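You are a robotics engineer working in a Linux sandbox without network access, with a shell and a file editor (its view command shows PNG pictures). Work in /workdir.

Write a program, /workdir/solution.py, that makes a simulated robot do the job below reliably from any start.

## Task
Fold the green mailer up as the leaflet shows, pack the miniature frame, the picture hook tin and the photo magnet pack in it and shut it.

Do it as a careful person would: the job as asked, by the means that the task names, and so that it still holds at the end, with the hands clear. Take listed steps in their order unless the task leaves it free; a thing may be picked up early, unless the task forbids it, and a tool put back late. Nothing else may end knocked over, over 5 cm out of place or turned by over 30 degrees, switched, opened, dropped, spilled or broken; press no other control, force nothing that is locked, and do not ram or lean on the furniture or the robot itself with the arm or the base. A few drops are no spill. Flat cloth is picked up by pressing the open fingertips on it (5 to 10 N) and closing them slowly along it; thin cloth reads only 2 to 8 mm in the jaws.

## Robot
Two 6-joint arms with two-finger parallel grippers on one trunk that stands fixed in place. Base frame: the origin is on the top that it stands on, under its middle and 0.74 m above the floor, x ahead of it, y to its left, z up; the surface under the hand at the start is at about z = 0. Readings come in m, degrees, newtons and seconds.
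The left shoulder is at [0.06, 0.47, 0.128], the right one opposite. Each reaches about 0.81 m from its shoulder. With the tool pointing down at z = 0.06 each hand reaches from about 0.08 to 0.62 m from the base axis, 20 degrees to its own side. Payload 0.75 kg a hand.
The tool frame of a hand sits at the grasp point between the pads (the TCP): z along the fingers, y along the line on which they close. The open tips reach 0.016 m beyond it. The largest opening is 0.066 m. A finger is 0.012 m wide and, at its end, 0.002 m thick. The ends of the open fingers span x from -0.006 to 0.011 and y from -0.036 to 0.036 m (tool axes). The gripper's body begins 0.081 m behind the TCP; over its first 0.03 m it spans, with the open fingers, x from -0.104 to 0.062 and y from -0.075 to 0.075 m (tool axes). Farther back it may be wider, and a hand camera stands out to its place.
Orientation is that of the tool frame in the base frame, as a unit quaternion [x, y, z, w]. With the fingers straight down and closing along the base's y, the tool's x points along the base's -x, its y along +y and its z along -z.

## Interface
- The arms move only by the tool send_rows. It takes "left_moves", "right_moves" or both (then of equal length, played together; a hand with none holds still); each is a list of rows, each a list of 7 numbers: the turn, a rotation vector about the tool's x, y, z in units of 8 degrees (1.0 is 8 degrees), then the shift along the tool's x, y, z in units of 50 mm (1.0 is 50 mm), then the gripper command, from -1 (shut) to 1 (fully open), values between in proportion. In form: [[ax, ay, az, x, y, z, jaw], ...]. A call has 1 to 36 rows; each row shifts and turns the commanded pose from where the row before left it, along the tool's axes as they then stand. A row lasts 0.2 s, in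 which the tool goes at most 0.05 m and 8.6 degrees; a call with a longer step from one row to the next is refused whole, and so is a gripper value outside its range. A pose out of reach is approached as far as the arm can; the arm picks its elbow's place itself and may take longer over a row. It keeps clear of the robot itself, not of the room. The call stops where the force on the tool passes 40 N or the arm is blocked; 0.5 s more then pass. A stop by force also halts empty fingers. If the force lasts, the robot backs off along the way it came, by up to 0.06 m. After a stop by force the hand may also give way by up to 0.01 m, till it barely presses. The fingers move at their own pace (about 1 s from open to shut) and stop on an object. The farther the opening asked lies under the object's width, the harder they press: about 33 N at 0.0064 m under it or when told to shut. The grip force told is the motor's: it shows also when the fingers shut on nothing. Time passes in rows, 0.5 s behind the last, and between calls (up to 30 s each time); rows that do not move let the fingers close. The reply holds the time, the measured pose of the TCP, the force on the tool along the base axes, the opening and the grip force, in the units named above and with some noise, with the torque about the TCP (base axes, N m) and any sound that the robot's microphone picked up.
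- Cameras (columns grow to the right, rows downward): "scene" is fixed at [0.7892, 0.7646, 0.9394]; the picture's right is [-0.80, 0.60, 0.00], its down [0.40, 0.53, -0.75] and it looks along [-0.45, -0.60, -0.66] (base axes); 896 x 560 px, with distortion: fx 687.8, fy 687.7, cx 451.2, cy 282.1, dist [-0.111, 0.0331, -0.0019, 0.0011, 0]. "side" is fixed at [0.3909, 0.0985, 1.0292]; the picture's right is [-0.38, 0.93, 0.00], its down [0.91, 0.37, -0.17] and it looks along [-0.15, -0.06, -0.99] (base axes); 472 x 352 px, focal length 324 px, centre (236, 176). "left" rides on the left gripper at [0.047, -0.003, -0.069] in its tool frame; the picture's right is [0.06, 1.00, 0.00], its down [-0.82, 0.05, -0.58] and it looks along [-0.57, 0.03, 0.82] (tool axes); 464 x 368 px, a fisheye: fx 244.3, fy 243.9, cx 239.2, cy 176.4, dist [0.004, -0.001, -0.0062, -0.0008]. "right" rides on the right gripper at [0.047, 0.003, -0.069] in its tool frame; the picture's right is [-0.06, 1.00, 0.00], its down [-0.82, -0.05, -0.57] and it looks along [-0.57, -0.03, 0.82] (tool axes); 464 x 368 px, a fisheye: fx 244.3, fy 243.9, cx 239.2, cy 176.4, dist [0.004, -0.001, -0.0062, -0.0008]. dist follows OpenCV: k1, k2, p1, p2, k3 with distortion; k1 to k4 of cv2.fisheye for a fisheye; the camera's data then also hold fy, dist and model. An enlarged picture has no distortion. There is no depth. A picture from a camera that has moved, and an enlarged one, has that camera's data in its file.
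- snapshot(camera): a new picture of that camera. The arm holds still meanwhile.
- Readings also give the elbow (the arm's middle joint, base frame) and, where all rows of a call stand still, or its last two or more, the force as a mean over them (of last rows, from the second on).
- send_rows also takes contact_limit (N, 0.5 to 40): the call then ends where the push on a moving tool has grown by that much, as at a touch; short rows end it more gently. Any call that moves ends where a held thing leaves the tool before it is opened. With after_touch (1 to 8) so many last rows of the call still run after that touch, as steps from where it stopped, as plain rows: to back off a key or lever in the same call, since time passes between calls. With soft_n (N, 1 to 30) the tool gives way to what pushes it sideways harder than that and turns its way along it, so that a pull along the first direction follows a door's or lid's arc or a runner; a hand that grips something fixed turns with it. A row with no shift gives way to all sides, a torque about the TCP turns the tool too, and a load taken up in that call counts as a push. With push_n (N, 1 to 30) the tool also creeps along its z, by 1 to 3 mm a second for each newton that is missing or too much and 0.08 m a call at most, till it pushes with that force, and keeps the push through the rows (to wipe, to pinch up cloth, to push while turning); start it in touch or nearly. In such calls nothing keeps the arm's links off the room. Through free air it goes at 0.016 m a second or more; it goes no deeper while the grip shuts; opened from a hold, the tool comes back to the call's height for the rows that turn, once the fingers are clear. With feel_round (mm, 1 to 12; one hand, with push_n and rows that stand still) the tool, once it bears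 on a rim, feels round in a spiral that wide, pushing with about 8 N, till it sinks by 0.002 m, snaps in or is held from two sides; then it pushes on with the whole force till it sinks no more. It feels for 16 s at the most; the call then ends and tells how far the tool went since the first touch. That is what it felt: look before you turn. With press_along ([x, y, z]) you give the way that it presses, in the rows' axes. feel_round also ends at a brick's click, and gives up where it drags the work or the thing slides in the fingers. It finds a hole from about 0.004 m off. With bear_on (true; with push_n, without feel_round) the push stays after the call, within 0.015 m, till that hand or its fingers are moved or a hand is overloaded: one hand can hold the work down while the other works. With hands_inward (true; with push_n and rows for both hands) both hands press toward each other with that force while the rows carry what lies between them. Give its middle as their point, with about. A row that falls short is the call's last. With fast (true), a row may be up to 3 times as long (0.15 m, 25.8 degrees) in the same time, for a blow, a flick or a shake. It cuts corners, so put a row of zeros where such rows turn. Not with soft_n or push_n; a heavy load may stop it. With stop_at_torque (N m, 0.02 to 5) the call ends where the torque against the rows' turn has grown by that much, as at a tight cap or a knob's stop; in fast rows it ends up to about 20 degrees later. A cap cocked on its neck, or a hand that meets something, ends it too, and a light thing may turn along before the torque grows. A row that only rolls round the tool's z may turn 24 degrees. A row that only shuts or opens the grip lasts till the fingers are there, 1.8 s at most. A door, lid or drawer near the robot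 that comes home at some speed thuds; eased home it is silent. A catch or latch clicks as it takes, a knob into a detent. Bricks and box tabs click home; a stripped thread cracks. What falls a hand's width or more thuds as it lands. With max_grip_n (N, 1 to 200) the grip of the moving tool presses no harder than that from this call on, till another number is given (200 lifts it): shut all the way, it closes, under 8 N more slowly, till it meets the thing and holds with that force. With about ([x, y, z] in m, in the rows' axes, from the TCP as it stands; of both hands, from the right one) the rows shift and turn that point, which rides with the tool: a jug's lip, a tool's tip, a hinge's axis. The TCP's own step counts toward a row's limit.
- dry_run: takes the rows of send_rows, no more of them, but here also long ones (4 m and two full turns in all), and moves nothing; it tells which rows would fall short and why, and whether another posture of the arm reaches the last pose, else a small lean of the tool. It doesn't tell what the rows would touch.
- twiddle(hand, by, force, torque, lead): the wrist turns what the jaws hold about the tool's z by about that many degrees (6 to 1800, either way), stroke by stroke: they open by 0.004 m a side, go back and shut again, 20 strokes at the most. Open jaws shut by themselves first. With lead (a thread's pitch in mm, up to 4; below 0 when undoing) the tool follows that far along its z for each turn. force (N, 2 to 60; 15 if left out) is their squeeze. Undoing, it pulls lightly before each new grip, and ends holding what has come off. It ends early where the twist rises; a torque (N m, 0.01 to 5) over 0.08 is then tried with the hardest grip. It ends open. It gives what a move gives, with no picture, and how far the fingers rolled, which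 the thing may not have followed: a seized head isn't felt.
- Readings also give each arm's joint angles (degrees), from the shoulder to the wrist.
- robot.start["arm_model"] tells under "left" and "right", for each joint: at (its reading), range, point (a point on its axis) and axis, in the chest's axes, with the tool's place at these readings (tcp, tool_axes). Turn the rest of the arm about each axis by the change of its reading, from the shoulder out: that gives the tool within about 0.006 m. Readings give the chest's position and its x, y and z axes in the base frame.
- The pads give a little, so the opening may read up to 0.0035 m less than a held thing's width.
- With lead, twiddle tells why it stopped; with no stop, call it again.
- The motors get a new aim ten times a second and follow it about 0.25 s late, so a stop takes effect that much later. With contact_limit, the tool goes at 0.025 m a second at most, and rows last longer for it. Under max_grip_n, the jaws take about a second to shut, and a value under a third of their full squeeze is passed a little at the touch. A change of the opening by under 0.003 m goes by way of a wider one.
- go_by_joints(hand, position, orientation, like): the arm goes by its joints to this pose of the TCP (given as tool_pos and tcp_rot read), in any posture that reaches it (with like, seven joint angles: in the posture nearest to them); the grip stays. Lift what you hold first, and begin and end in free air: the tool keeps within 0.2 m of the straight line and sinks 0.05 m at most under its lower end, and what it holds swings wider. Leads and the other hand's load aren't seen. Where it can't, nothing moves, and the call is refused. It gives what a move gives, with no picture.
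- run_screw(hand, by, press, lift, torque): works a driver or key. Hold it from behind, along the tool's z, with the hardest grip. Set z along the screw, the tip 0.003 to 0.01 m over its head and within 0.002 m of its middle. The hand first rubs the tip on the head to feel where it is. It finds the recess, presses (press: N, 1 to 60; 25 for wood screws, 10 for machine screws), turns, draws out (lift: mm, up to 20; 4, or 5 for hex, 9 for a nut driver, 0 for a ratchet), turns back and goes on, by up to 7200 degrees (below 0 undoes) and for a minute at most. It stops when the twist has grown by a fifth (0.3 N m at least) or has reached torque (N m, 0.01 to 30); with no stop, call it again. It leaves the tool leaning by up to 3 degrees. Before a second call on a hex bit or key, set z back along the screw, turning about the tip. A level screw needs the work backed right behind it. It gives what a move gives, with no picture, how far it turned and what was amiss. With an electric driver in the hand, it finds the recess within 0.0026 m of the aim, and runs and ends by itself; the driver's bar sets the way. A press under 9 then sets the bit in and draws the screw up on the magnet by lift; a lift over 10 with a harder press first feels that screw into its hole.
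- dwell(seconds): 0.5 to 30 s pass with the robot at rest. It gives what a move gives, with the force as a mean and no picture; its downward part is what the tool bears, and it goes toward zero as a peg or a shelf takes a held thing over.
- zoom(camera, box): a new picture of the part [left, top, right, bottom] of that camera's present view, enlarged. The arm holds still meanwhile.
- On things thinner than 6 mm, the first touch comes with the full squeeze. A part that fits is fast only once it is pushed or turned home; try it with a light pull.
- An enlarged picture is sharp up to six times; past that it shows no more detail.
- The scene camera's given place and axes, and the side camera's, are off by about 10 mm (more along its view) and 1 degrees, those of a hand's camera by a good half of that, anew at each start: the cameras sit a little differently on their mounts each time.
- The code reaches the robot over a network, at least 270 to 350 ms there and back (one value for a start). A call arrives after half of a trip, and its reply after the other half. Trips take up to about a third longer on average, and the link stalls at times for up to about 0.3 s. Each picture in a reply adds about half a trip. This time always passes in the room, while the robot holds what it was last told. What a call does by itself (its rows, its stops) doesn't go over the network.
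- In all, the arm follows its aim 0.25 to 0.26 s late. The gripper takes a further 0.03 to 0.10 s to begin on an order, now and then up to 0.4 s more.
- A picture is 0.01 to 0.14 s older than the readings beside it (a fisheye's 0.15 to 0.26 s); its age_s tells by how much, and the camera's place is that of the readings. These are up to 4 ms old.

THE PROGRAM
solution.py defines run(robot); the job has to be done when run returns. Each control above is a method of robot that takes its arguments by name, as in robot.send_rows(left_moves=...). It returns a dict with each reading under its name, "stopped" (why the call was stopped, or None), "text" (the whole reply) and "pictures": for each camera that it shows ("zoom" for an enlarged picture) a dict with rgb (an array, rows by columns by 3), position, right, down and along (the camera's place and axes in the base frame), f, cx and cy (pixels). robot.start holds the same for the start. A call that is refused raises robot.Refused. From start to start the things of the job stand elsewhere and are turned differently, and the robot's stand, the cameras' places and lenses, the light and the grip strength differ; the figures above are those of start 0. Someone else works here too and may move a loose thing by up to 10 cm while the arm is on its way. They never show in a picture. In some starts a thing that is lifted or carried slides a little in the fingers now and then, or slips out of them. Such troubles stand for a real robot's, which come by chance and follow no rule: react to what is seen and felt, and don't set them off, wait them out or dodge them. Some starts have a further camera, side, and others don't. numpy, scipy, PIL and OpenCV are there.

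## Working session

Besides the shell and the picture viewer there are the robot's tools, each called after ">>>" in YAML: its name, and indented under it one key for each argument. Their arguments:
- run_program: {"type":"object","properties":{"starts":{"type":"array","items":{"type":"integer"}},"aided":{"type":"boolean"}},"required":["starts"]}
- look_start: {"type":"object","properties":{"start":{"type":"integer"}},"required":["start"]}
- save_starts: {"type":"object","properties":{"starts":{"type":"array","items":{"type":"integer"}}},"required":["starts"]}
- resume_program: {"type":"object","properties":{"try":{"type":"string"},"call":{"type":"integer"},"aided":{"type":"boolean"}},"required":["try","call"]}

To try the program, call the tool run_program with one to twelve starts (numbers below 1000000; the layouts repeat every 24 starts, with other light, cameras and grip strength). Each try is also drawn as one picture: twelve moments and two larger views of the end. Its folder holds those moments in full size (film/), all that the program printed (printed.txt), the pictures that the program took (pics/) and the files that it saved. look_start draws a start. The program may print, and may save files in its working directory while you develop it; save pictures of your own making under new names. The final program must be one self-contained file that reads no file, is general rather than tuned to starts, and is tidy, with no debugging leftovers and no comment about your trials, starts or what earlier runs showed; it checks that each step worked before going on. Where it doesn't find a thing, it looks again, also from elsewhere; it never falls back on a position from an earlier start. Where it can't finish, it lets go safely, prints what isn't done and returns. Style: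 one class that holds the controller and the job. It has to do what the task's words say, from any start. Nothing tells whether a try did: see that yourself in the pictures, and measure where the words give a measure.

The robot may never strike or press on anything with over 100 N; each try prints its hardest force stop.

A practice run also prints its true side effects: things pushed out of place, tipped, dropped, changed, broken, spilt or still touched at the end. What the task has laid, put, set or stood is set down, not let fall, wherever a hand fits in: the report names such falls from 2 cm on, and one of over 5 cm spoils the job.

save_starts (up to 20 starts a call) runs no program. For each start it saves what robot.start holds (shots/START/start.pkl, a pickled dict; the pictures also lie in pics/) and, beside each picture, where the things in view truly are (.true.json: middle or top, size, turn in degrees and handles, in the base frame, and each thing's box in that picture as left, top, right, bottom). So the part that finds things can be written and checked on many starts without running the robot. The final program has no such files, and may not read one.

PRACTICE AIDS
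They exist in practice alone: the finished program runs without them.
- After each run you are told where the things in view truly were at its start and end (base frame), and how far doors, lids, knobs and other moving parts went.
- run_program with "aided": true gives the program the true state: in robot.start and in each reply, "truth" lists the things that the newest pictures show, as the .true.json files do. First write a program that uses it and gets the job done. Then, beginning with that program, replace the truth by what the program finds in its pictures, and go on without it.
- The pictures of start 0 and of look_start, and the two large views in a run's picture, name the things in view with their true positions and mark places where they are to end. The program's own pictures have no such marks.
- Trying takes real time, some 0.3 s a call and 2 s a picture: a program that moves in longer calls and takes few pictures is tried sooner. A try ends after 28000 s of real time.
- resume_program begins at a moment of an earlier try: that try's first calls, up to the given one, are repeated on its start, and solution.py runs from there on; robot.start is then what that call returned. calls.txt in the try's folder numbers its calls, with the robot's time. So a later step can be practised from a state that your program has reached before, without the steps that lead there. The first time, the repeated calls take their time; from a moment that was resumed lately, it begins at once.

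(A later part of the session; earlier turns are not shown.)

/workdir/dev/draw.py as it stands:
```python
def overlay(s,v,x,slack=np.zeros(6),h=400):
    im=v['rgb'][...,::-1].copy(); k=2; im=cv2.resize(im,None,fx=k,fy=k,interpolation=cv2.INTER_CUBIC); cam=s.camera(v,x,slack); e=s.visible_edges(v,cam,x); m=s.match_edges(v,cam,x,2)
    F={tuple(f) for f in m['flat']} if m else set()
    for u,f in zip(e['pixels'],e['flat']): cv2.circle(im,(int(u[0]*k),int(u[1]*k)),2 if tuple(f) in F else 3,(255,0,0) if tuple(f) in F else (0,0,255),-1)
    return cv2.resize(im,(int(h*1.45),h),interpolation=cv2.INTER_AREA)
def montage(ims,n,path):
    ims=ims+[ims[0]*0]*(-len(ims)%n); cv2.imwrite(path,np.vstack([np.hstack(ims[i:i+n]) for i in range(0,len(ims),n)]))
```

```bash
cd /workdir; for s in 2 10 16 5 14 0; do echo "--- $s"; grep -E "raise_back:11|raise_front:11(1[5-9]|2)" runs/070_start$s/log.txt | grep ^L| cut -c1-170;  awk '/== 5/,/== 6/' runs/070_start$s/log.txt | grep -E "1148|1151|1154|1158" | cut -c1-150 ; done
```

```text
--- 2
L164 raise_back:1103 slr 476/18/142 err [ 4.6 -4.  -0.5] sd 0.4 slack [1.0, 1.7] B:96(96?) lid:1(0) be+:-23(-24?) be-:-35(-36) 
 m216 fold_ear:1148 L[20,128,30] e[4,3,0] F[7,-6,-5] w40 fe+=22
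 m219 fold_ear:1151 L[54,63,43] e[-1,0,-1] F[-4,7,3] w66 F=82 fe+=130
 m220 fold_ear:1154 L[51,62,41] e[-2,-1,-3] F[6,-11,0] w6 F=92 fe+=172
L223 fold_ear:1158 sl 380/12/116 err [ 4.4 -2.6 -0.7] sd 0.4 slack [0.8] F:93(92) fe+:95(90) 
 m226 fold_ear:1148 L[-25,121,29] e[-7,-4,-1] F[-7,6,4] w40 B=96 be+=21
 m229 fold_ear:1151 L[-65,58,45] e[-8,-5,1] F[-3,5,4] w66 be+=14 box[294,-125,-7]
 m230 fold_ear:1154 L[-55,59,45] e[-1,-4,1] F[-3,5,3] w5 be+=5
L233 fold_ear:1158 sl 405/22/144 err [ 5.  -2.2 -0.3] sd 0.4 slack [1.3] B:97(96) be+:4(5) 
 m236 fold_ear:1148 L[-25,120,30] e[-10,-5,0] F[-8,7,6] w41 be+=20
 m239 fold_ear:1151 L[-27,86,33] e[25,23,-11] F[-9,28,3] w66 B=94 box[321,-146,-28]
 m240 fold_ear:1154 L[-22,88,32] e[31,25,-12] F[-3,18,-3] w5 B=92 be+=8 box[310,-142,-21]
L243 fold_ear:1158 sl 305/13/164 err [ 4.8 -2.8 -0.9] sd 0.4 slack [1.4] B:92(90) be+:3(8) 
 m246 fold_ear:1148 L[-15,128,30] e[2,3,0] F[-9,2,2] w40 be+=12 box[319,-145,-32]
 m249 fold_ear:1151 L[-61,65,43] e[-5,2,-1] F[-2,2,2] w66 B=80 be+=145
 m250 fold_ear:1154 L[-54,66,45] e[0,3,1] F[-7,2,3] w7 be-=-31 B=88 be+=172 box[315,-140,-31]
L253 fold_ear:1158 sl 299/25/115 err [ 4.  -3.3 -0. ] sd 0.4 slack [1.8] B:88(89) be+:94(92) 
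--- 10
L169 raise_back:1103 slr 585/16/58 err [ 0.9 -0.6 -0.6] sd 0.5 slack [1.0, 1.9] B:95(96?) lid:1(0) be+:-20(-20?) be-:-34(-35) 
 m221 fold_ear:1148 L[22,128,27] e[5,3,-3] F[5,-5,-5] w40 F=95 fe+=22
 m224 fold_ear:1151 L[56,63,44] e[0,0,0] F[-5,7,3] w66 F=81 fe+=130
 m225 fold_ear:1154 L[52,62,44] e[-1,-1,0] F[8,-11,0] w6 F=92 fe+=172 box[279,-117,-1]
L228 fold_ear:1158 sl 295/10/28 err [-0.1 -0.9 -0.7] sd 0.6 slack [0.6] F:91(92) fe+:84(93) 
 m231 fold_ear:1148 L[-23,122,29] e[-5,-3,-1] F[-6,4,5] w40 B=96 be+=23
 m234 fold_ear:1151 L[-68,61,46] e[-11,-2,2] F[-5,8,5] w66 be+=27 box[296,-127,-9]
 m235 fold_ear:1154 L[-56,61,48] e[-3,-2,4] F[-4,6,3] w4 B=94 be+=5
L238 fold_ear:1158 sl 394/12/59 err [-0.4 -0.6 -0.6] sd 0.6 slack [1.8] B:96(96) be+:6(5) 
 m241 fold_ear:1148 L[-24,121,29] e[-8,-4,-1] F[-10,7,5] w40 be+=21
 m244 fold_ear:1151 L[-49,66,43] e[4,3,-1] F[-1,6,2] w66 B=80 be+=171 box[317,-141,-25]
 m245 fold_ear:1154 L[-42,68,47] e[12,5,3] F[1,2,2] w8 be-=-28 box[305,-130,-21]
L248 fold_ear:1158 sl 286/12/38 err [-0.2 -0.4 -0.5] sd 0.6 slack [1.0] B:78(79) be+:92(96) 
--- 16
L165 raise_back:1103 slr 644/24/57 err [-3.5 -4.7 -0.3] sd 0.4 slack [0.9, 0.9] B:95(95?) lid:-0(0) be+:-21(-22?) be-:-34(-35) 
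 m221 fold_ear:1148 L[22,127,27] e[5,2,-3] F[8,-6,-4] w40 F=94 fe+=24
 m224 fold_ear:1151 L[57,62,42] e[1,-1,-2] F[-5,7,3] w66 F=81 fe+=133
 m225 fold_ear:1154 L[54,61,41] e[1,-2,-3] F[7,-11,0] w6 F=90 fe+=172
L228 fold_ear:1158 sl 272/10/88 err [-3.2 -3.7 -0.7] sd 0.5 slack [1.4] F:92(92) fe+:85(90) 
 m231 fold_ear:1148 L[-23,123,31] e[-5,-2,1] F[-6,5,3] w40 be+=19 B=97
 m234 fold_ear:1151 L[-68,61,45] e[-10,-2,1] F[-5,7,4] w66 be+=23 box[297,-123,-9]
 m235 fold_ear:1154 L[-53,62,44] e[0,-1,0] F[-2,5,3] w5 be+=5 B=95
L238 fold_ear:1158 sl 357/14/124 err [-3.9 -4.7 -1. ] sd 0.5 slack [1.4] B:96(96) be+:5(5) 
 m241 fold_ear:1148 L[-24,120,31] e[-9,-5,1] F[-10,6,4] w41 be+=20
 m244 fold_ear:1151 L[-29,87,30] e[24,24,-14] F[-8,23,2] w66 B=93 box[323,-146,-30]
 m245 fold_ear:1154 L[-56,62,41] e[-2,-1,-3] F[-4,1,-1] w4 B=91 box[317,-145,-27]
L248 fold_ear:1158 sl 274/12/106 err [-3.  -4.1 -0.5] sd 0.5 slack [1.9] B:91(91) be+:5(5) 
 m251 fold_ear:1148 L[-22,125,33] e[-3,0,3] F[-11,1,2] w40 be+=29
 m254 fold_ear:1151 L[-62,61,40] e[-5,-2,-4] F[1,0,2] w66 be+=137 B=81
 m255 fold_ear:1154 L[-56,63,41] e[-2,0,-3] F[-12,6,5] w6 be+=172 B=91 box[317,-143,-27]
L258 fold_ear:1158 sl 170/15/74 err [-3.1 -4.5 -0.1] sd 0.6 slack [1.0] B:90(92) be+:88(91) 
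--- 5
L168 raise_back:1103 slr 541/14/95 err [5.1 0.4 0.3] sd 0.4 slack [1.1, 1.5] B:96(96?) lid:-0(0) be+:-20(-20?) be-:-34(-35) 
 m219 fold_ear:1148 L[23,127,29] e[5,2,-1] F[7,-6,-6] w40 F=94 fe+=21
 m222 fold_ear:1151 L[56,62,45] e[0,-1,1] F[-6,7,3] w66 F=80 fe+=129
 m223 fold_ear:1154 L[52,62,44] e[-1,-1,0] F[8,-11,-1] w6 F=91 fe+=172 box[272,-121,0]
L226 fold_ear:1158 sl 443/8/94 err [4.7 1.1 0. ] sd 0.4 slack [0.8] F:92(92) fe+:94(93) 
 m229 fold_ear:1148 L[-22,122,29] e[-4,-3,-1] F[-5,5,4] w40 B=96 be+=24
 m232 fold_ear:1151 L[-68,60,45] e[-11,-3,1] F[-2,5,3] w66 B=94 box[295,-137,-9]
 m233 fold_ear:1154 L[-55,61,44] e[-1,-2,0] F[-3,5,5] w4 
L236 fold_ear:1158 sl 422/28/108 err [5.4 1.1 0.1] sd 0.4 slack [1.3] B:96(96) be+:4(6) 
 m239 fold_ear:1148 L[-22,123,30] e[-7,-2,0] F[-8,6,4] w40 be+=21
 m242 fold_ear:1151 L[-53,63,43] e[-1,0,-1] F[-4,6,3] w66 B=80 be+=148 box[307,-143,-18]
 m243 fold_ear:1154 L[-47,66,44] e[7,3,0] F[1,0,0] w7 be-=-30 B=86 be+=172 box[299,-135,-15]
L246 fold_ear:1158 sl 390/11/106 err [4.9 1.6 0.5] sd 0.4 slack [1.1] B:83(83) be+:94(92) 
--- 14
L169 raise_back:1103 slr 531/17/116 err [3.6 1.7 0.4] sd 0.3 slack [2.1, 1.9] B:96(96?) lid:-1(0) be+:-23(-22?) be-:-35(-36) 
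 m221 fold_ear:1148 L[20,128,29] e[4,3,-1] F[7,-7,-5] w40 fe+=24
 m224 fold_ear:1151 L[55,63,41] e[1,0,-3] F[-6,8,2] w66 fe+=132 F=85 box[273,-118,0]
 m225 fold_ear:1154 L[52,61,41] e[-2,-2,-3] F[7,-12,0] w6 fe+=172 F=92
L228 fold_ear:1158 sl 389/32/91 err [ 3.9  1.4 -0.1] sd 0.3 slack [1.1] F:93(92) fe+:89(90) 
 m231 fold_ear:1148 L[-22,123,30] e[-5,-2,0] F[-5,5,5] w40 be+=20 B=97 box[273,-118,0]
 m234 fold_ear:1151 L[-69,59,40] e[-12,-4,-4] F[-4,9,5] w65 be+=27 box[291,-128,-8]
 m235 fold_ear:1154 L[-57,62,40] e[-3,-1,-4] F[-3,5,2] w3 be+=6 B=94
L238 fold_ear:1158 sl 397/14/121 err [4.3 2.  0.7] sd 0.3 slack [1.6] B:96(96) be+:4(6) 
 m241 fold_ear:1148 L[-25,121,29] e[-9,-4,-1] F[-11,8,6] w41 be+=20
 m244 fold_ear:1151 L[-26,89,31] e[27,26,-13] F[-9,28,3] w65 be+=70 B=93 box[317,-150,-30]
 m245 fold_ear:1154 L[-29,82,34] e[24,19,-10] F[-3,11,2] w5 be+=165 B=90 box[303,-143,-21]
L248 fold_ear:1158 sl 388/16/106 err [4.2 2.1 0.2] sd 0.3 slack [1.1] B:78(80) be+:85(84) 
--- 0
L167 raise_back:1103 slr 574/25/105 err [3.6 1.  0.4] sd 0.4 slack [1.7, 1.0] B:96(96?) lid:-1(0) be+:-24(-24?) be-:-35(-36) 
 m219 fold_ear:1148 L[25,127,29] e[7,2,-1] F[6,-7,-6] w40 F=94 fe+=18
 m222 fold_ear:1151 L[56,65,44] e[-1,2,0] F[-6,8,1] w66 F=80 fe+=129 box[271,-121,0]
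 m223 fold_ear:1154 L[52,65,43] e[-1,2,-1] F[9,-10,-1] w6 F=92 fe+=172 box[270,-121,0]
L226 fold_ear:1158 sl 255/13/109 err [ 2.8 -0.2 -0.3] sd 0.5 slack [1.1] F:91(91) fe+:90(93) 
 m229 fold_ear:1148 L[-25,123,30] e[-6,-2,0] F[-5,5,5] w40 B=97 be+=19
 m232 fold_ear:1151 L[-64,63,41] e[-7,0,-3] F[-3,6,4] w66 F=90 be+=12 box[289,-132,-9]
 m233 fold_ear:1154 L[-54,64,42] e[-1,1,-2] F[-4,7,4] w4 be+=5
L236 fold_ear:1158 sl 346/24/167 err [ 3.1 -0.2  0.4] sd 0.4 slack [1.9] B:95(96) be+:5(5) 
 m239 fold_ear:1148 L[-24,122,27] e[-9,-3,-3] F[-10,8,5] w40 be+=20
 m242 fold_ear:1151 L[-49,67,41] e[4,4,-3] F[-3,6,4] w66 B=80 be+=172 box[308,-146,-25]
 m243 fold_ear:1154 L[-41,68,46] e[12,5,2] F[-1,5,4] w7 B=84 be-=-28 box[295,-136,-19]
L246 fold_ear:1158 sl 273/27/119 err [ 3.8 -0.1  0.1] sd 0.5 slack [0.7] B:77(80) be+:88(96) 
```

```bash
cd /workdir; awk '/== 7/,0' runs/070_start7/log.txt | grep -vE "fold_ear:11(45|47|49|50|56)|fold_wing:13(7[0-9])" | cut -c1-165 | head -150
```

```text
== 7 moving the box
L296 carry:1266 sr 328/16/125 err [-3.8  4.7 -0.1] sd 0.5 slack [0.9]  
 m297 carry:1269 L[23,211,6] e[-1,-1,0] F[4,-10,0] w8 box[284,-1,-1]
MARK 8 297 t 503 cpu 19 real 20:22
== 8 the right ears
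L300 fold_ears:1188 sr 321/18/53 err [-4.8  6.1  0.5] sd 0.5 slack [0.8]  
 m303 fold_ear:1148 R[22,-126,28] e[4,-1,-2] F[7,3,-5] w40 fe-=26 box[283,0,-1]
 m306 fold_ear:1151 R[55,-62,44] e[-2,1,0] F[-6,-6,1] w66 fe-=136
 m307 fold_ear:1154 R[49,-63,42] e[-5,0,-2] F[3,5,-1] w6 fe-=172 box[280,0,-2]
L310 fold_ear:1158 sr 289/19/69 err [-4.   6.5  0.7] sd 0.5 slack [1.2] F:91(91) fe+:83(90) fe-:90(90) 
 m313 fold_ear:1148 R[-23,-124,32] e[-3,1,2] F[-5,-4,4] w40 be-=13 box[282,0,-1]
 m316 fold_ear:1151 R[-64,-65,45] e[-5,-2,1] F[-2,-6,5] w66 be-=154 box[285,4,-1]
 m317 fold_ear:1154 R[-53,-63,46] e[1,0,2] F[-3,-9,8] w6 be-=172 box[278,2,-3]
L320 fold_ear:1158 sr 251/13/81 err [-3.9  5.4  0.6] sd 0.5 slack [1.5] B:88(91?) fe+:81(90) be-:75(95) 
 m321 fold_ears:1191 R[-1,-230,170] e[-1,0,0] F[2,1,-5] w66 
MARK 9 322 t 551 cpu 21 real 20:24
== 9 the right side
L324 roll_side:1216 sr 322/15/57 err [-3.8  5.9  0.7] sd 0.5 slack [0.5] fe+:81(90) 
 m325 roll_side:1217 R[16,-222,26] e[2,1,1] F[0,1,4] w66 
 m326 roll_side:1221 L[17,92,6] e[-1,3,-1] F[5,-8,-1] w8 box[282,4,-2] tilt6
 m327 roll_side:1222 R[15,-203,25] e[1,0,-1] F[-4,-4,0] w66 box[283,4,-2] tilt6
 m328 roll_side:1223 R[15,-200,58] e[1,-2,-7] F[0,0,-7] w66 | L[19,93,8] e[0,4,2] F[-4,6,1] w8 o-=14 i-=6 t-=7 box[285,4,-1] tilt1
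 m329 roll_side:1226 R[14,-147,114] e[0,-2,-2] F[-5,-6,-3] w66 t+=84 i+=96 o-=43 i-=9 t-=10 box[286,4,-1] tilt1
 m330 roll_side:1227 R[13,-62,124] e[-1,-3,-2] F[-4,-7,-1] w66 o-=90 i-=5 t-=6
 m331 roll_side:1228 R[15,-255,128] e[1,0,3] F[5,4,-1] w66 i-=1 t-=1
L333 roll_side:1230 sr 276/19/85 err [-4.9  5.5  1. ] sd 0.5 slack [0.9] fe+:84(90) o-:37(90?) t-:8(1) i-:9(1) 
 m334 roll_side:1231 R[15,-94,97] e[1,-4,-7] F[-4,-8,0] w66 i-=14 t-=32 box[287,5,-1] tilt1
 m335 roll_side:1232 R[16,-75,65] e[2,-3,-3] F[-3,-7,0] w66 i-=12 t-=80
 m336 roll_side:1233 R[15,-78,41] e[1,1,-2] F[-3,-6,2] w66 i-=24 t-=99
 m337 roll_side:1234 R[16,-82,16] e[2,0,-2] F[-4,-7,2] w30 i-=62
 m338 roll_side:1236 R[14,-84,15] e[0,0,-3] F[-4,-7,2] w27 be-=90 i-=70 t-=94 box[286,4,-1] tilt1
 m339 roll_side:1237 R[16,-91,16] e[2,-1,-1] F[-1,-3,8] w8 i-=109 t-=71 box[288,6,-1] tilt1
  TEXT heard: click, click
 m340 roll_side:1241 R[16,-91,8] e[2,-1,-3] F[3,6,19] w9 i-=98 t-=82 box[287,5,0] tilt1
 m341 roll_side:1245 R[15,-91,7] e[1,-1,-1] F[-3,-7,11] w9 
 m342 roll_side:1246 R[15,-92,7] e[1,-2,-1] F[-3,-6,12] w8 
 m343 let_go:1259 L[18,90,8] e[1,4,2] F[-2,4,-2] w26 box[287,5,0]
 m344 let_go:1260 L[37,219,147] e[0,-1,-3] F[6,-6,0] w26 F=91
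MARK 10 344 t 591 cpu 22 real 20:25
== 10 packing the miniature frame
 m345 let_go:1259 R[17,-94,8] e[3,-4,-1] F[-2,-6,12] w26 box[288,10,0]
 m346 let_go:1260 R[33,-218,150] e[-1,2,0] F[5,7,0] w26 box[287,9,0]
 m347 park:856 R[27,-410,222] e[-2,0,2] F[1,0,-5] w66 
T348 scene miniature frame [244. 244.   8.] ('err', array([-3.,  6.]), np.float64(2.0))
 m349 locate:1290 L[-39,232,114] e[-2,-2,4] F[6,-6,0] w66 
T350 left miniature frame [244. 243.   6.] ('err', array([-3.,  5.]), np.float64(0.0))
 m351 pack:1313 L[-36,232,39] e[1,-1,-1] F[0,0,3] w66 
 m352 pack:1314 L[-37,235,9] e[1,2,-1] F[0,0,4] w66 
 m353 pack:1315 L[-37,236,8] e[0,2,-2] F[2,-2,4] w53 
 m354 pack:1316 L[-35,236,104] e[2,3,-1] F[1,-1,-5] w53 
 m355 pack:1318 L[15,143,104] e[-5,3,-1] F[-5,5,-2] w53 
L358 pack:1319 slr 250/27/65 err [-4.   5.9  0. ] sd 0.6 slack [1.3, 0.2] fe+:83(90) i+:101(96) 
 m359 pack:1321 L[-6,-1,84] e[0,-1,-1] F[9,-14,-1] w53 
 m360 pack:1323 L[-6,0,14] e[1,0,-2] F[0,-2,2] w53 
 m361 pack:1324 L[-6,0,7] e[1,0,0] F[1,-1,8] w53 
 m362 pack:1325 L[-6,-1,6] e[1,-1,-1] F[2,-1,6] w66 
 m363 pack:1326 L[17,-3,125] e[2,-3,0] F[-7,12,-3] w66 
T364 left miniature frame [276.03548668  14.88346336   2.        ] ('err', array([-1. ,  4.9]), np.float64(2.0))
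 m365 pack:1328 L[30,150,131] e[0,0,1] F[7,-8,2] w66 
MARK 11 365 t 620 cpu 23 real 20:26
== 11 packing the picture hook tin
 m366 park:856 R[27,-414,225] e[0,1,5] F[-1,0,0] w66 
T367 scene picture hook tin [234. 328.   0.] ('err', array([-4.,  6.]), np.float64(-6.0))
 m368 locate:1290 L[-51,315,111] e[-2,2,1] F[5,-5,1] w66 
T369 left picture hook tin [232. 327.   0.] ('err', array([-6.,  5.]), np.float64(-6.0))
 m370 pack:1313 L[-51,314,41] e[0,2,1] F[1,0,4] w66 
 m371 pack:1314 L[-51,311,9] e[0,-1,-1] F[1,0,4] w66 
 m372 pack:1315 L[-51,311,8] e[0,-1,-2] F[2,-2,4] w51 
 m373 pack:1316 L[-52,310,104] e[-1,-2,-1] F[1,-1,-5] w52 
 m374 pack:1318 L[23,138,106] e[3,-2,1] F[-5,6,-1] w50 
L377 pack:1319 slr 298/48/60 err [-4.2  6.1  0.1] sd 0.5 slack [0.4, 0.1] be+:84(90) i+:102(96) 
 m378 pack:1321 L[-10,3,83] e[-4,3,-2] F[8,-14,-2] w50 
 m379 pack:1323 L[-7,-1,32] e[0,-1,0] F[0,-1,2] w50 
 m380 pack:1324 L[-6,-1,30] e[1,-1,7] F[3,-3,15] w50 
 m381 pack:1325 L[-6,0,22] e[1,0,-1] F[0,2,2] w66 
 m382 pack:1326 L[18,1,124] e[3,1,-1] F[-8,12,-3] w66 
T383 left picture hook tin [275.84436237  13.14309996   0.        ] ('err', array([-3.2,  5.1]), np.float64(-45.0))
 m384 pack:1328 L[29,147,130] e[-1,-3,0] F[7,-7,0] w66 
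MARK 12 384 t 645 cpu 24 real 20:27
== 12 packing the photo magnet pack
 m385 park:856 R[28,-414,222] e[1,1,2] F[1,0,3] w66 
T386 scene photo magnet pack [224. 412.   8.] ('err', array([-5.,  5.]), np.float64(2.0))
 m387 locate:1290 L[-58,396,110] e[0,-1,0] F[5,-2,-1] w66 
T388 left photo magnet pack [221. 411.   6.] ('err', array([-8.,  4.]), np.float64(0.0))
 m389 pack:1313 L[-63,395,42] e[-1,-1,2] F[0,1,3] w66 
 m390 pack:1314 L[-61,397,9] e[0,1,-1] F[1,-1,4] w66 
 m391 pack:1315 L[-61,397,8] e[0,1,-2] F[-4,0,8] w49 
 m392 pack:1316 L[-59,397,102] e[2,1,-3] F[1,-1,-5] w49 
 m393 pack:1318 L[14,141,106] e[-6,1,1] F[-5,6,-2] w49 
L396 pack:1319 slr 241/18/101 err [-4.   6.1  0.1] sd 0.6 slack [0.8, 0.2] fe+:84(90) be+:83(90) i+:101(96) 
 m397 pack:1321 L[-6,-1,82] e[0,-1,-3] F[9,-14,-1] w49 
 m398 pack:1323 L[-7,2,49] e[0,2,1] F[-1,-1,3] w49 
 m399 pack:1324 L[-7,2,40] e[0,2,1] F[2,-2,6] w49 
 m400 pack:1325 L[-7,2,39] e[0,2,0] F[0,-1,3] w66 
 m401 pack:1326 L[19,2,125] e[4,2,0] F[-8,11,-3] w66 
T402 left photo magnet pack [276.02883545  17.0689537    0.        ] ('err', array([-3. ,  5.1]), np.float64(-1.0))
 m403 pack:1328 L[29,150,132] e[-1,0,2] F[7,-8,1] w66 
MARK 13 403 t 670 cpu 25 real 20:27
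== 13 the flap of the lid
 m404 crease_tuck:1339 L[28,227,170] e[-2,-3,0] F[5,-5,2] w40 
 m405 clamp:1176 R[54,-61,108] e[-3,-4,-17] F[-7,-11,-3] w24 
L408 clamp:1177 slr 327/48/104 err [-4.3  5.  -0.3] sd 0.5 slack [0.1, 0.4] fe-:82(90) be-:81(90) 
 m409 clamp:1178 R[60,-58,88] e[3,-1,-2] F[2,3,3] w24 
 m410 clamp:1179 R[58,-57,37] e[2,0,-1] F[1,1,3] w24 
 m411 clamp:1180 R[58,-57,35] e[1,0,-3] F[-1,-2,3] w2 box[288,9,0]
 m412 clamp:1181 R[58,-57,35] e[1,0,-3] F[2,2,10] w2 
L414 crease_tuck:1341 sl 279/9/66 err [-5.   5.5 -0.1] sd 0.5 slack [0.1] lid:-0(-0) fe+:84(90) i+:101(96) fe-:82(90) be-:81(90) 
 m415 crease_tuck:1348 L[1,201,200] e[1,1,0] F[6,-5,2] w40 
 m417 crease_tuck:1350 L[-60,100,197] e[-4,0,-3] F[-4,4,1] w40 
 m418 crease_tuck:1351 L[-54,59,200] e[2,1,-1] F[-3,5,1] w40 
 m419 crease_tuck:1352 L[-54,57,201] e[2,-1,0] F[-4,3,1] w2 
 m420 crease_tuck:1353 L[-34,57,177] e[4,-1,5] F[6,-6,3] w3 B=89 w+=-19 lid=13 tuck=109 box[268,10,6] tilt4
 m421 crease_tuck:1354 L[-38,58,193] e[0,0,2] F[4,0,0] w2 w+=-8 lid=10 tuck=50 box[271,11,4] tilt1
 m422 crease_tuck:1355 L[-39,57,192] e[0,-1,1] F[4,-4,-4] w40 lid=2 tuck=51 box[274,13,2] tilt1
 m423 crease_tuck:1356 L[-37,168,191] e[1,-2,0] F[5,-3,-4] w40 box[275,13,2] tilt1
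L425 crease_tuck:1357 sl 286/15/97 err [-4.9  5.9  0.1] sd 0.5 slack [1.4] lid:2(2) tuck:51(51?) fe-:82(90) be-:81(90) o-:75(90) t-:75(82) 
MARK 14 425 t 707 cpu 28 real 20:29
== 14 the left wing
L427 fold_wing:1363 sl 279/12/102 err [-4.9  6.1  0.1] sd 0.5 slack [1.4] fe-:82(90) be-:81(90) o-:74(90) t-:73(82) 
 m433 fold_wing:1380 L[-51,56,132] e[3,4,2] F[-2,7,0] w66 w+=135 lid=-2 box[282,12,0]
 m434 fold_wing:1382 L[-53,55,131] e[1,3,1] F[-3,4,3] w6 w+=172 lid=2 box[281,12,0]
 m435 fold_wing:1383 L[-44,193,132] e[1,1,2] F[5,-3,-4] w66 B=86 w+=93
L438 fold_wing:1386 sl 313/7/79 err [-5.   5.1 -0.4] sd 0.5 slack [0.4] lid:-2(-1) fe+:83(90) w+:70(93?) i+:101(96) fe-:82(90) be-:80(90) o-:74(90) t-:73(82) lid=-1 
MARK 15 438 t 731 cpu 28 real 20:29
== 15 the right wing
 m439 let_go:1259 R[61,-61,29] e[-1,-1,-9] F[2,3,0] w26 
 m440 let_go:1260 R[82,-219,150] e[-1,1,0] F[7,8,2] w26 
 m441 clamp:1176 L[56,57,125] e[0,0,0] F[-6,8,-3] w24 
L444 clamp:1177 slr 281/22/95 err [-5.5  5.  -0.2] sd 0.5 slack [1.5, 0.4] fe+:83(90) be+:81(90) i+:101(96) t-:74(82) 
 m445 clamp:1178 L[58,57,92] e[1,0,2] F[0,0,3] w24 
 m446 clamp:1179 L[57,57,36] e[0,0,-2] F[1,0,3] w24 
 m447 clamp:1180 L[56,57,35] e[0,0,-3] F[1,0,6] w2 box[280,11,0]
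 m448 clamp:1181 L[57,57,35] e[0,0,-3] F[4,-4,14] w2 
L450 fold_wing:1363 sr 202/15/46 err [-3.8  6.1  0.5] sd 0.6 slack [0.6] fe+:83(90) be+:81(90) i+:101(96) fe-:82(90) 
 m457 fold_wing:1380 R[-59,-52,125] e[3,0,-5] F[-2,-7,2] w66 lid=-2 w-=144 box[282,11,1]
 m458 fold_wing:1382 R[-57,-50,127] e[-2,2,-3] F[-4,-7,2] w7 lid=2 w-=172
 m459 fold_wing:1383 R[-46,-191,129] e[-1,1,-1] F[5,4,-4] w66 B=87 w-=90
L462 fold_wing:1386 sr 295/12/61 err [-4.2  5.3  0.5] sd 0.5 slack [0.4] lid:-0(-1) fe+:84(90) be+:80(90) i+:101(95) fe-:84(90) w-:91(90?) lid=-1 i-=97
MARK 16 462 t 774 cpu 30 real 20:31
== 16 shutting the lid
 m463 let_go:1259 L[56,58,29] e[-1,2,-9] F[-1,2,0] w26 
 m464 let_go:1260 L[75,220,145] e[-2,0,-5] F[7,-5,0] w26 
 m465 shut:1405 L[-98,153,106] e[2,3,-4] F[-2,-5,-1] w0 
L468 shut:1406 slr 541/25/148 err [-4.2  5.7 -0. ] sd 0.5 slack [0.3, 0.5] fe+:84(90) be+:81(90) i+:101(95) t-:74(83) 
 m469 shut:1407 L[-71,-7,61] e[1,-2,3] F[-2,5,2] w0 
 m470 shut:1408 L[-63,-11,58] e[-5,-1,0] F[-2,6,3] w0 box[283,11,1]
L473 shut:1409 slr 443/37/150 err [-4.3  5.8  0.3] sd 0.5 slack [1.2, 0.3] lid:-1(-1) tuck:51(50?) be+:81(90) i+:101(95) be-:83(90) t-:74(83) 
 m474 shut:1412 R[-73,-34,259] e[-1,2,-6] F[-3,-9,-5] w66 
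 m475 shut:1413 R[-64,-23,230] e[2,-1,3] F[1,1,4] w66 
 m476 shut:1414 R[24,-15,111] e[9,0,6] F[-4,-9,0] w52 B=91 lid=54 tuck=106 box[280,11,0]
```

```bash
cd /workdir; awk '/m476/,0' runs/070_start7/log.txt | cut -c1-185 | head -24; echo; grep -B6 -A3 REFUSED runs/070_start5/log.txt | cut -c1-170; awk '/== 9/,0' runs/070_start5/log.txt | tail -28 | cut -c1-170; ls runs/070_start7 | tail -12; P=1 python3 dev/relook.py runs/070_start7/look0473.pkl runs/070_start7/look048*.pkl
```

```text
 m476 shut:1414 R[24,-15,111] e[9,0,6] F[-4,-9,0] w52 B=91 lid=54 tuck=106 box[280,11,0]
 m477 shut:1417 R[24,-14,92] e[7,1,6] F[-3,-6,3] w57 lid=64 tuck=111
 m478 shut:1424 R[38,-12,78] e[-3,3,6] F[1,1,18] w66 F=86 lid=91 tuck=88 box[282,12,1]
 m479 shut:1427 R[39,-163,163] e[-1,2,1] F[6,6,-1] w66 | L[-91,142,124] e[-2,2,-4] F[2,-6,-1] w0 box[281,11,1]
 m481 park:856 L[40,377,221] e[0,-6,1] F[-5,0,-5] w66 | R[22,-415,223] e[0,2,3] F[0,1,-3] w66 
L484 shut:1430 slr 386/17/85 err [-3.9  5.6 -0.4] sd 0.6 slack [0.1, 0.3] lid:80(91?) tuck:85(88?) fe+:79(90) be+:82(90) i+:100(95) fe-:79(90) t-:74(83) 
TROUBLE RuntimeError('the lid did not stay shut') ['shut:1432']
 m486 clear_hands:1450 L[37,377,221] e[0,0,0] F[-3,1,-3] w66 
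 m487 clear_hands:1450 R[29,-415,224] e[0,0,0] F[1,1,-3] w66 
 m488 clear_hands:1456 L[37,377,221] e[0,0,0] F[-3,0,-2] w66 
 m489 park:856 L[37,384,221] e[0,1,1] F[1,0,1] w66 
 m490 clear_hands:1456 R[29,-415,224] e[0,0,1] F[1,1,0] w66 
 m491 park:856 R[29,-417,220] e[0,0,0] F[0,0,4] w66 
L494 attempt:1466 slr 349/18/89 err [-4.   5.5 -0.3] sd 0.6 slack [0.2, 0.5] fe+:78(90) be+:83(90) i+:100(95) fe-:78(90) t-:74(83) 
 m496 shut:1405 L[-96,157,101] e[4,7,-9] F[-2,-5,-2] w0 
L499 shut:1406 slr 415/18/112 err [-4.1  5.  -0.5] sd 0.5 slack [0.7, 0.3] fe+:79(90) be+:83(90) i+:100(95) 
 m500 shut:1407 L[-70,-7,62] e[2,-2,4] F[-1,7,2] w0 
 m501 shut:1408 L[-61,-11,57] e[-3,-1,-1] F[-2,6,2] w0 
L504 shut:1409 slr 382/16/86 err [-4.   6.4 -0.4] sd 0.5 slack [0.8, 0.3] lid:88(91) tuck:85(88?) be+:84(90) be-:83(90) t-:73(83) 
 m505 shut:1412 R[81,-39,88] e[2,-3,-2] F[-13,-9,-1] w66 
 m506 shut:1413 R[54,-23,66] e[3,-1,1] F[16,14,-2] w66 
 m507 shut:1414 R[15,-16,105] e[0,-1,-1] F[-8,-9,-2] w52 
 m508 shut:1417 R[21,-14,92] e[-1,0,2] F[-4,-5,2] w54 box[282,11,1]
 m509 shut:1424 R[38,-17,78] e[-2,-2,7] F[0,-2,19] w66 box[287,12,2]

MARK 7 276 t 495 cpu 20 real 20:21
== 7 moving the box
L278 carry:1266 sr 376/6/87 err [5.  1.4 0.2] sd 0.5 slack [1.0]  
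 m279 carry:1269 L[-76,215,5] e[-1,-1,0] F[8,-9,2] w8 box[273,3,-1]
MARK 8 279 t 499 cpu 20 real 20:22
== 8 the right ears
  REFUSED swing_wrist:829 a move was refused (it found no way there; nothing moved)
TROUBLE RuntimeError('a move was refused (it found no way there; nothing moved)') ['<lambda>:1483', 'fold_ears:1187', 'swing_wrist:829', 'call:689']
 m281 clear_hands:1450 L[12,93,6] e[1,3,1] F[5,-6,1] w22 box[274,0,-1]
 m282 clear_hands:1450 R[-3,-357,153] e[0,0,0] F[-1,-1,0] w14 
== 10 packing the miniature frame
 m345 let_go:1259 R[15,-96,6] e[1,-6,-5] F[0,-3,4] w26 box[273,11,-1]
 m346 let_go:1260 R[33,-219,148] e[-1,1,-2] F[6,6,0] w26 i-=96 box[273,10,-1]
 m347 park:856 R[35,-406,222] e[-2,3,2] F[1,1,-4] w66 
T348 scene miniature frame [408. 428.  92.] ('err', array([391., 121.]), np.float64(6.0))
 m349 locate:1290 L[128,422,113] e[2,2,3] F[-6,1,0] w66 
T350 left miniature frame [315. 487.  90.] ('err', array([298., 180.]), np.float64(4.0))
 m351 locate:1290 L[33,475,113] e[1,-3,3] F[7,1,1] w66 
T352 left miniature frame [307. 434.  90.] ('err', array([290., 127.]), np.float64(4.0))
 m353 locate:1290 L[23,427,107] e[-1,2,-3] F[8,-2,1] w66 
T354 left miniature frame None False
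 m355 locate:1295 L[-22,318,228] e[-1,-2,-2] F[-4,4,-5] w66 
T356 left miniature frame None False
 m357 locate:1295 L[-141,230,228] e[-1,1,-2] F[-2,5,-3] w66 
T358 left miniature frame [ 22. 310.  88.] ('err', array([5., 3.]), np.float64(2.0))
 m359 locate:1290 L[-255,298,109] e[4,1,-1] F[-1,-6,2] w66 
T360 left miniature frame [ 21. 305.  86.] ('err', array([ 4., -2.]), np.float64(0.0))
 m361 pack:1313 L[-258,295,40] e[2,2,0] F[0,-1,3] w66 
 m362 pack:1314 L[-261,292,10] e[-1,0,0] F[1,-1,4] w66 
 m363 pack:1315 L[-261,293,9] e[-1,1,-1] F[0,-4,3] w53 
 m364 pack:1316 L[-262,290,104] e[-2,-2,-1] F[0,0,-5] w53 
 m365 pack:1318 L[20,139,109] e[0,-1,4] F[-5,6,-2] w53 lid=2 w+=2 box[319,-38,-31] tilt3
L368 pack:1319 slr 323/20/101 err [ 6.1  2.  -1. ] sd 0.4 slack [1.2, 0.2] be+:80(90) o+:104(90) 
TROUBLE RuntimeError('the left hand cannot reach that far') ['<lambda>:1485', 'pack:1321', 'fly:806', 'move:775', 'command_for:725', 'inverse:138']
  TEXT heard: thud
 m370 clear_hands:1450 L[-119,142,109] e[1,-1,0] F[-8,2,0] w66 box[322,-43,-35]
 m371 clear_hands:1450 R[177,-315,227] e[0,0,0] F[-1,1,0] w66 
FAILED RuntimeError('the left hand cannot reach that far') ['attempt:1470', 'clear_hands:1456', 'fly:806', 'move:775', 'command_for:725', 'inverse:138']
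look0484.pkl
look0494.pkl
look0499.pkl
look0504.pkl
look0515.pkl
marks.pkl
pics
printed.txt
shot0485.jpg
shot0516.jpg
shot0523.jpg
solution.py
070_start7/look0473.pkl shut:1409 slr 438/36/150 [-4.4  5.8  0.4] lid:-2(-1) tuck:51(50) fe+:83(90) be+:81(90) i+:101(95) fe-:84(90) be-:83(90) t-:74(83) 0.1s
070_start7/look0484.pkl shut:1430 slr 387/17/87 [-3.9  5.7 -0.4] lid:80(91) tuck:85(88) fe+:79(90) be+:82(90) fe-:79(90) be-:83(90) t-:74(83) 0.4s
```

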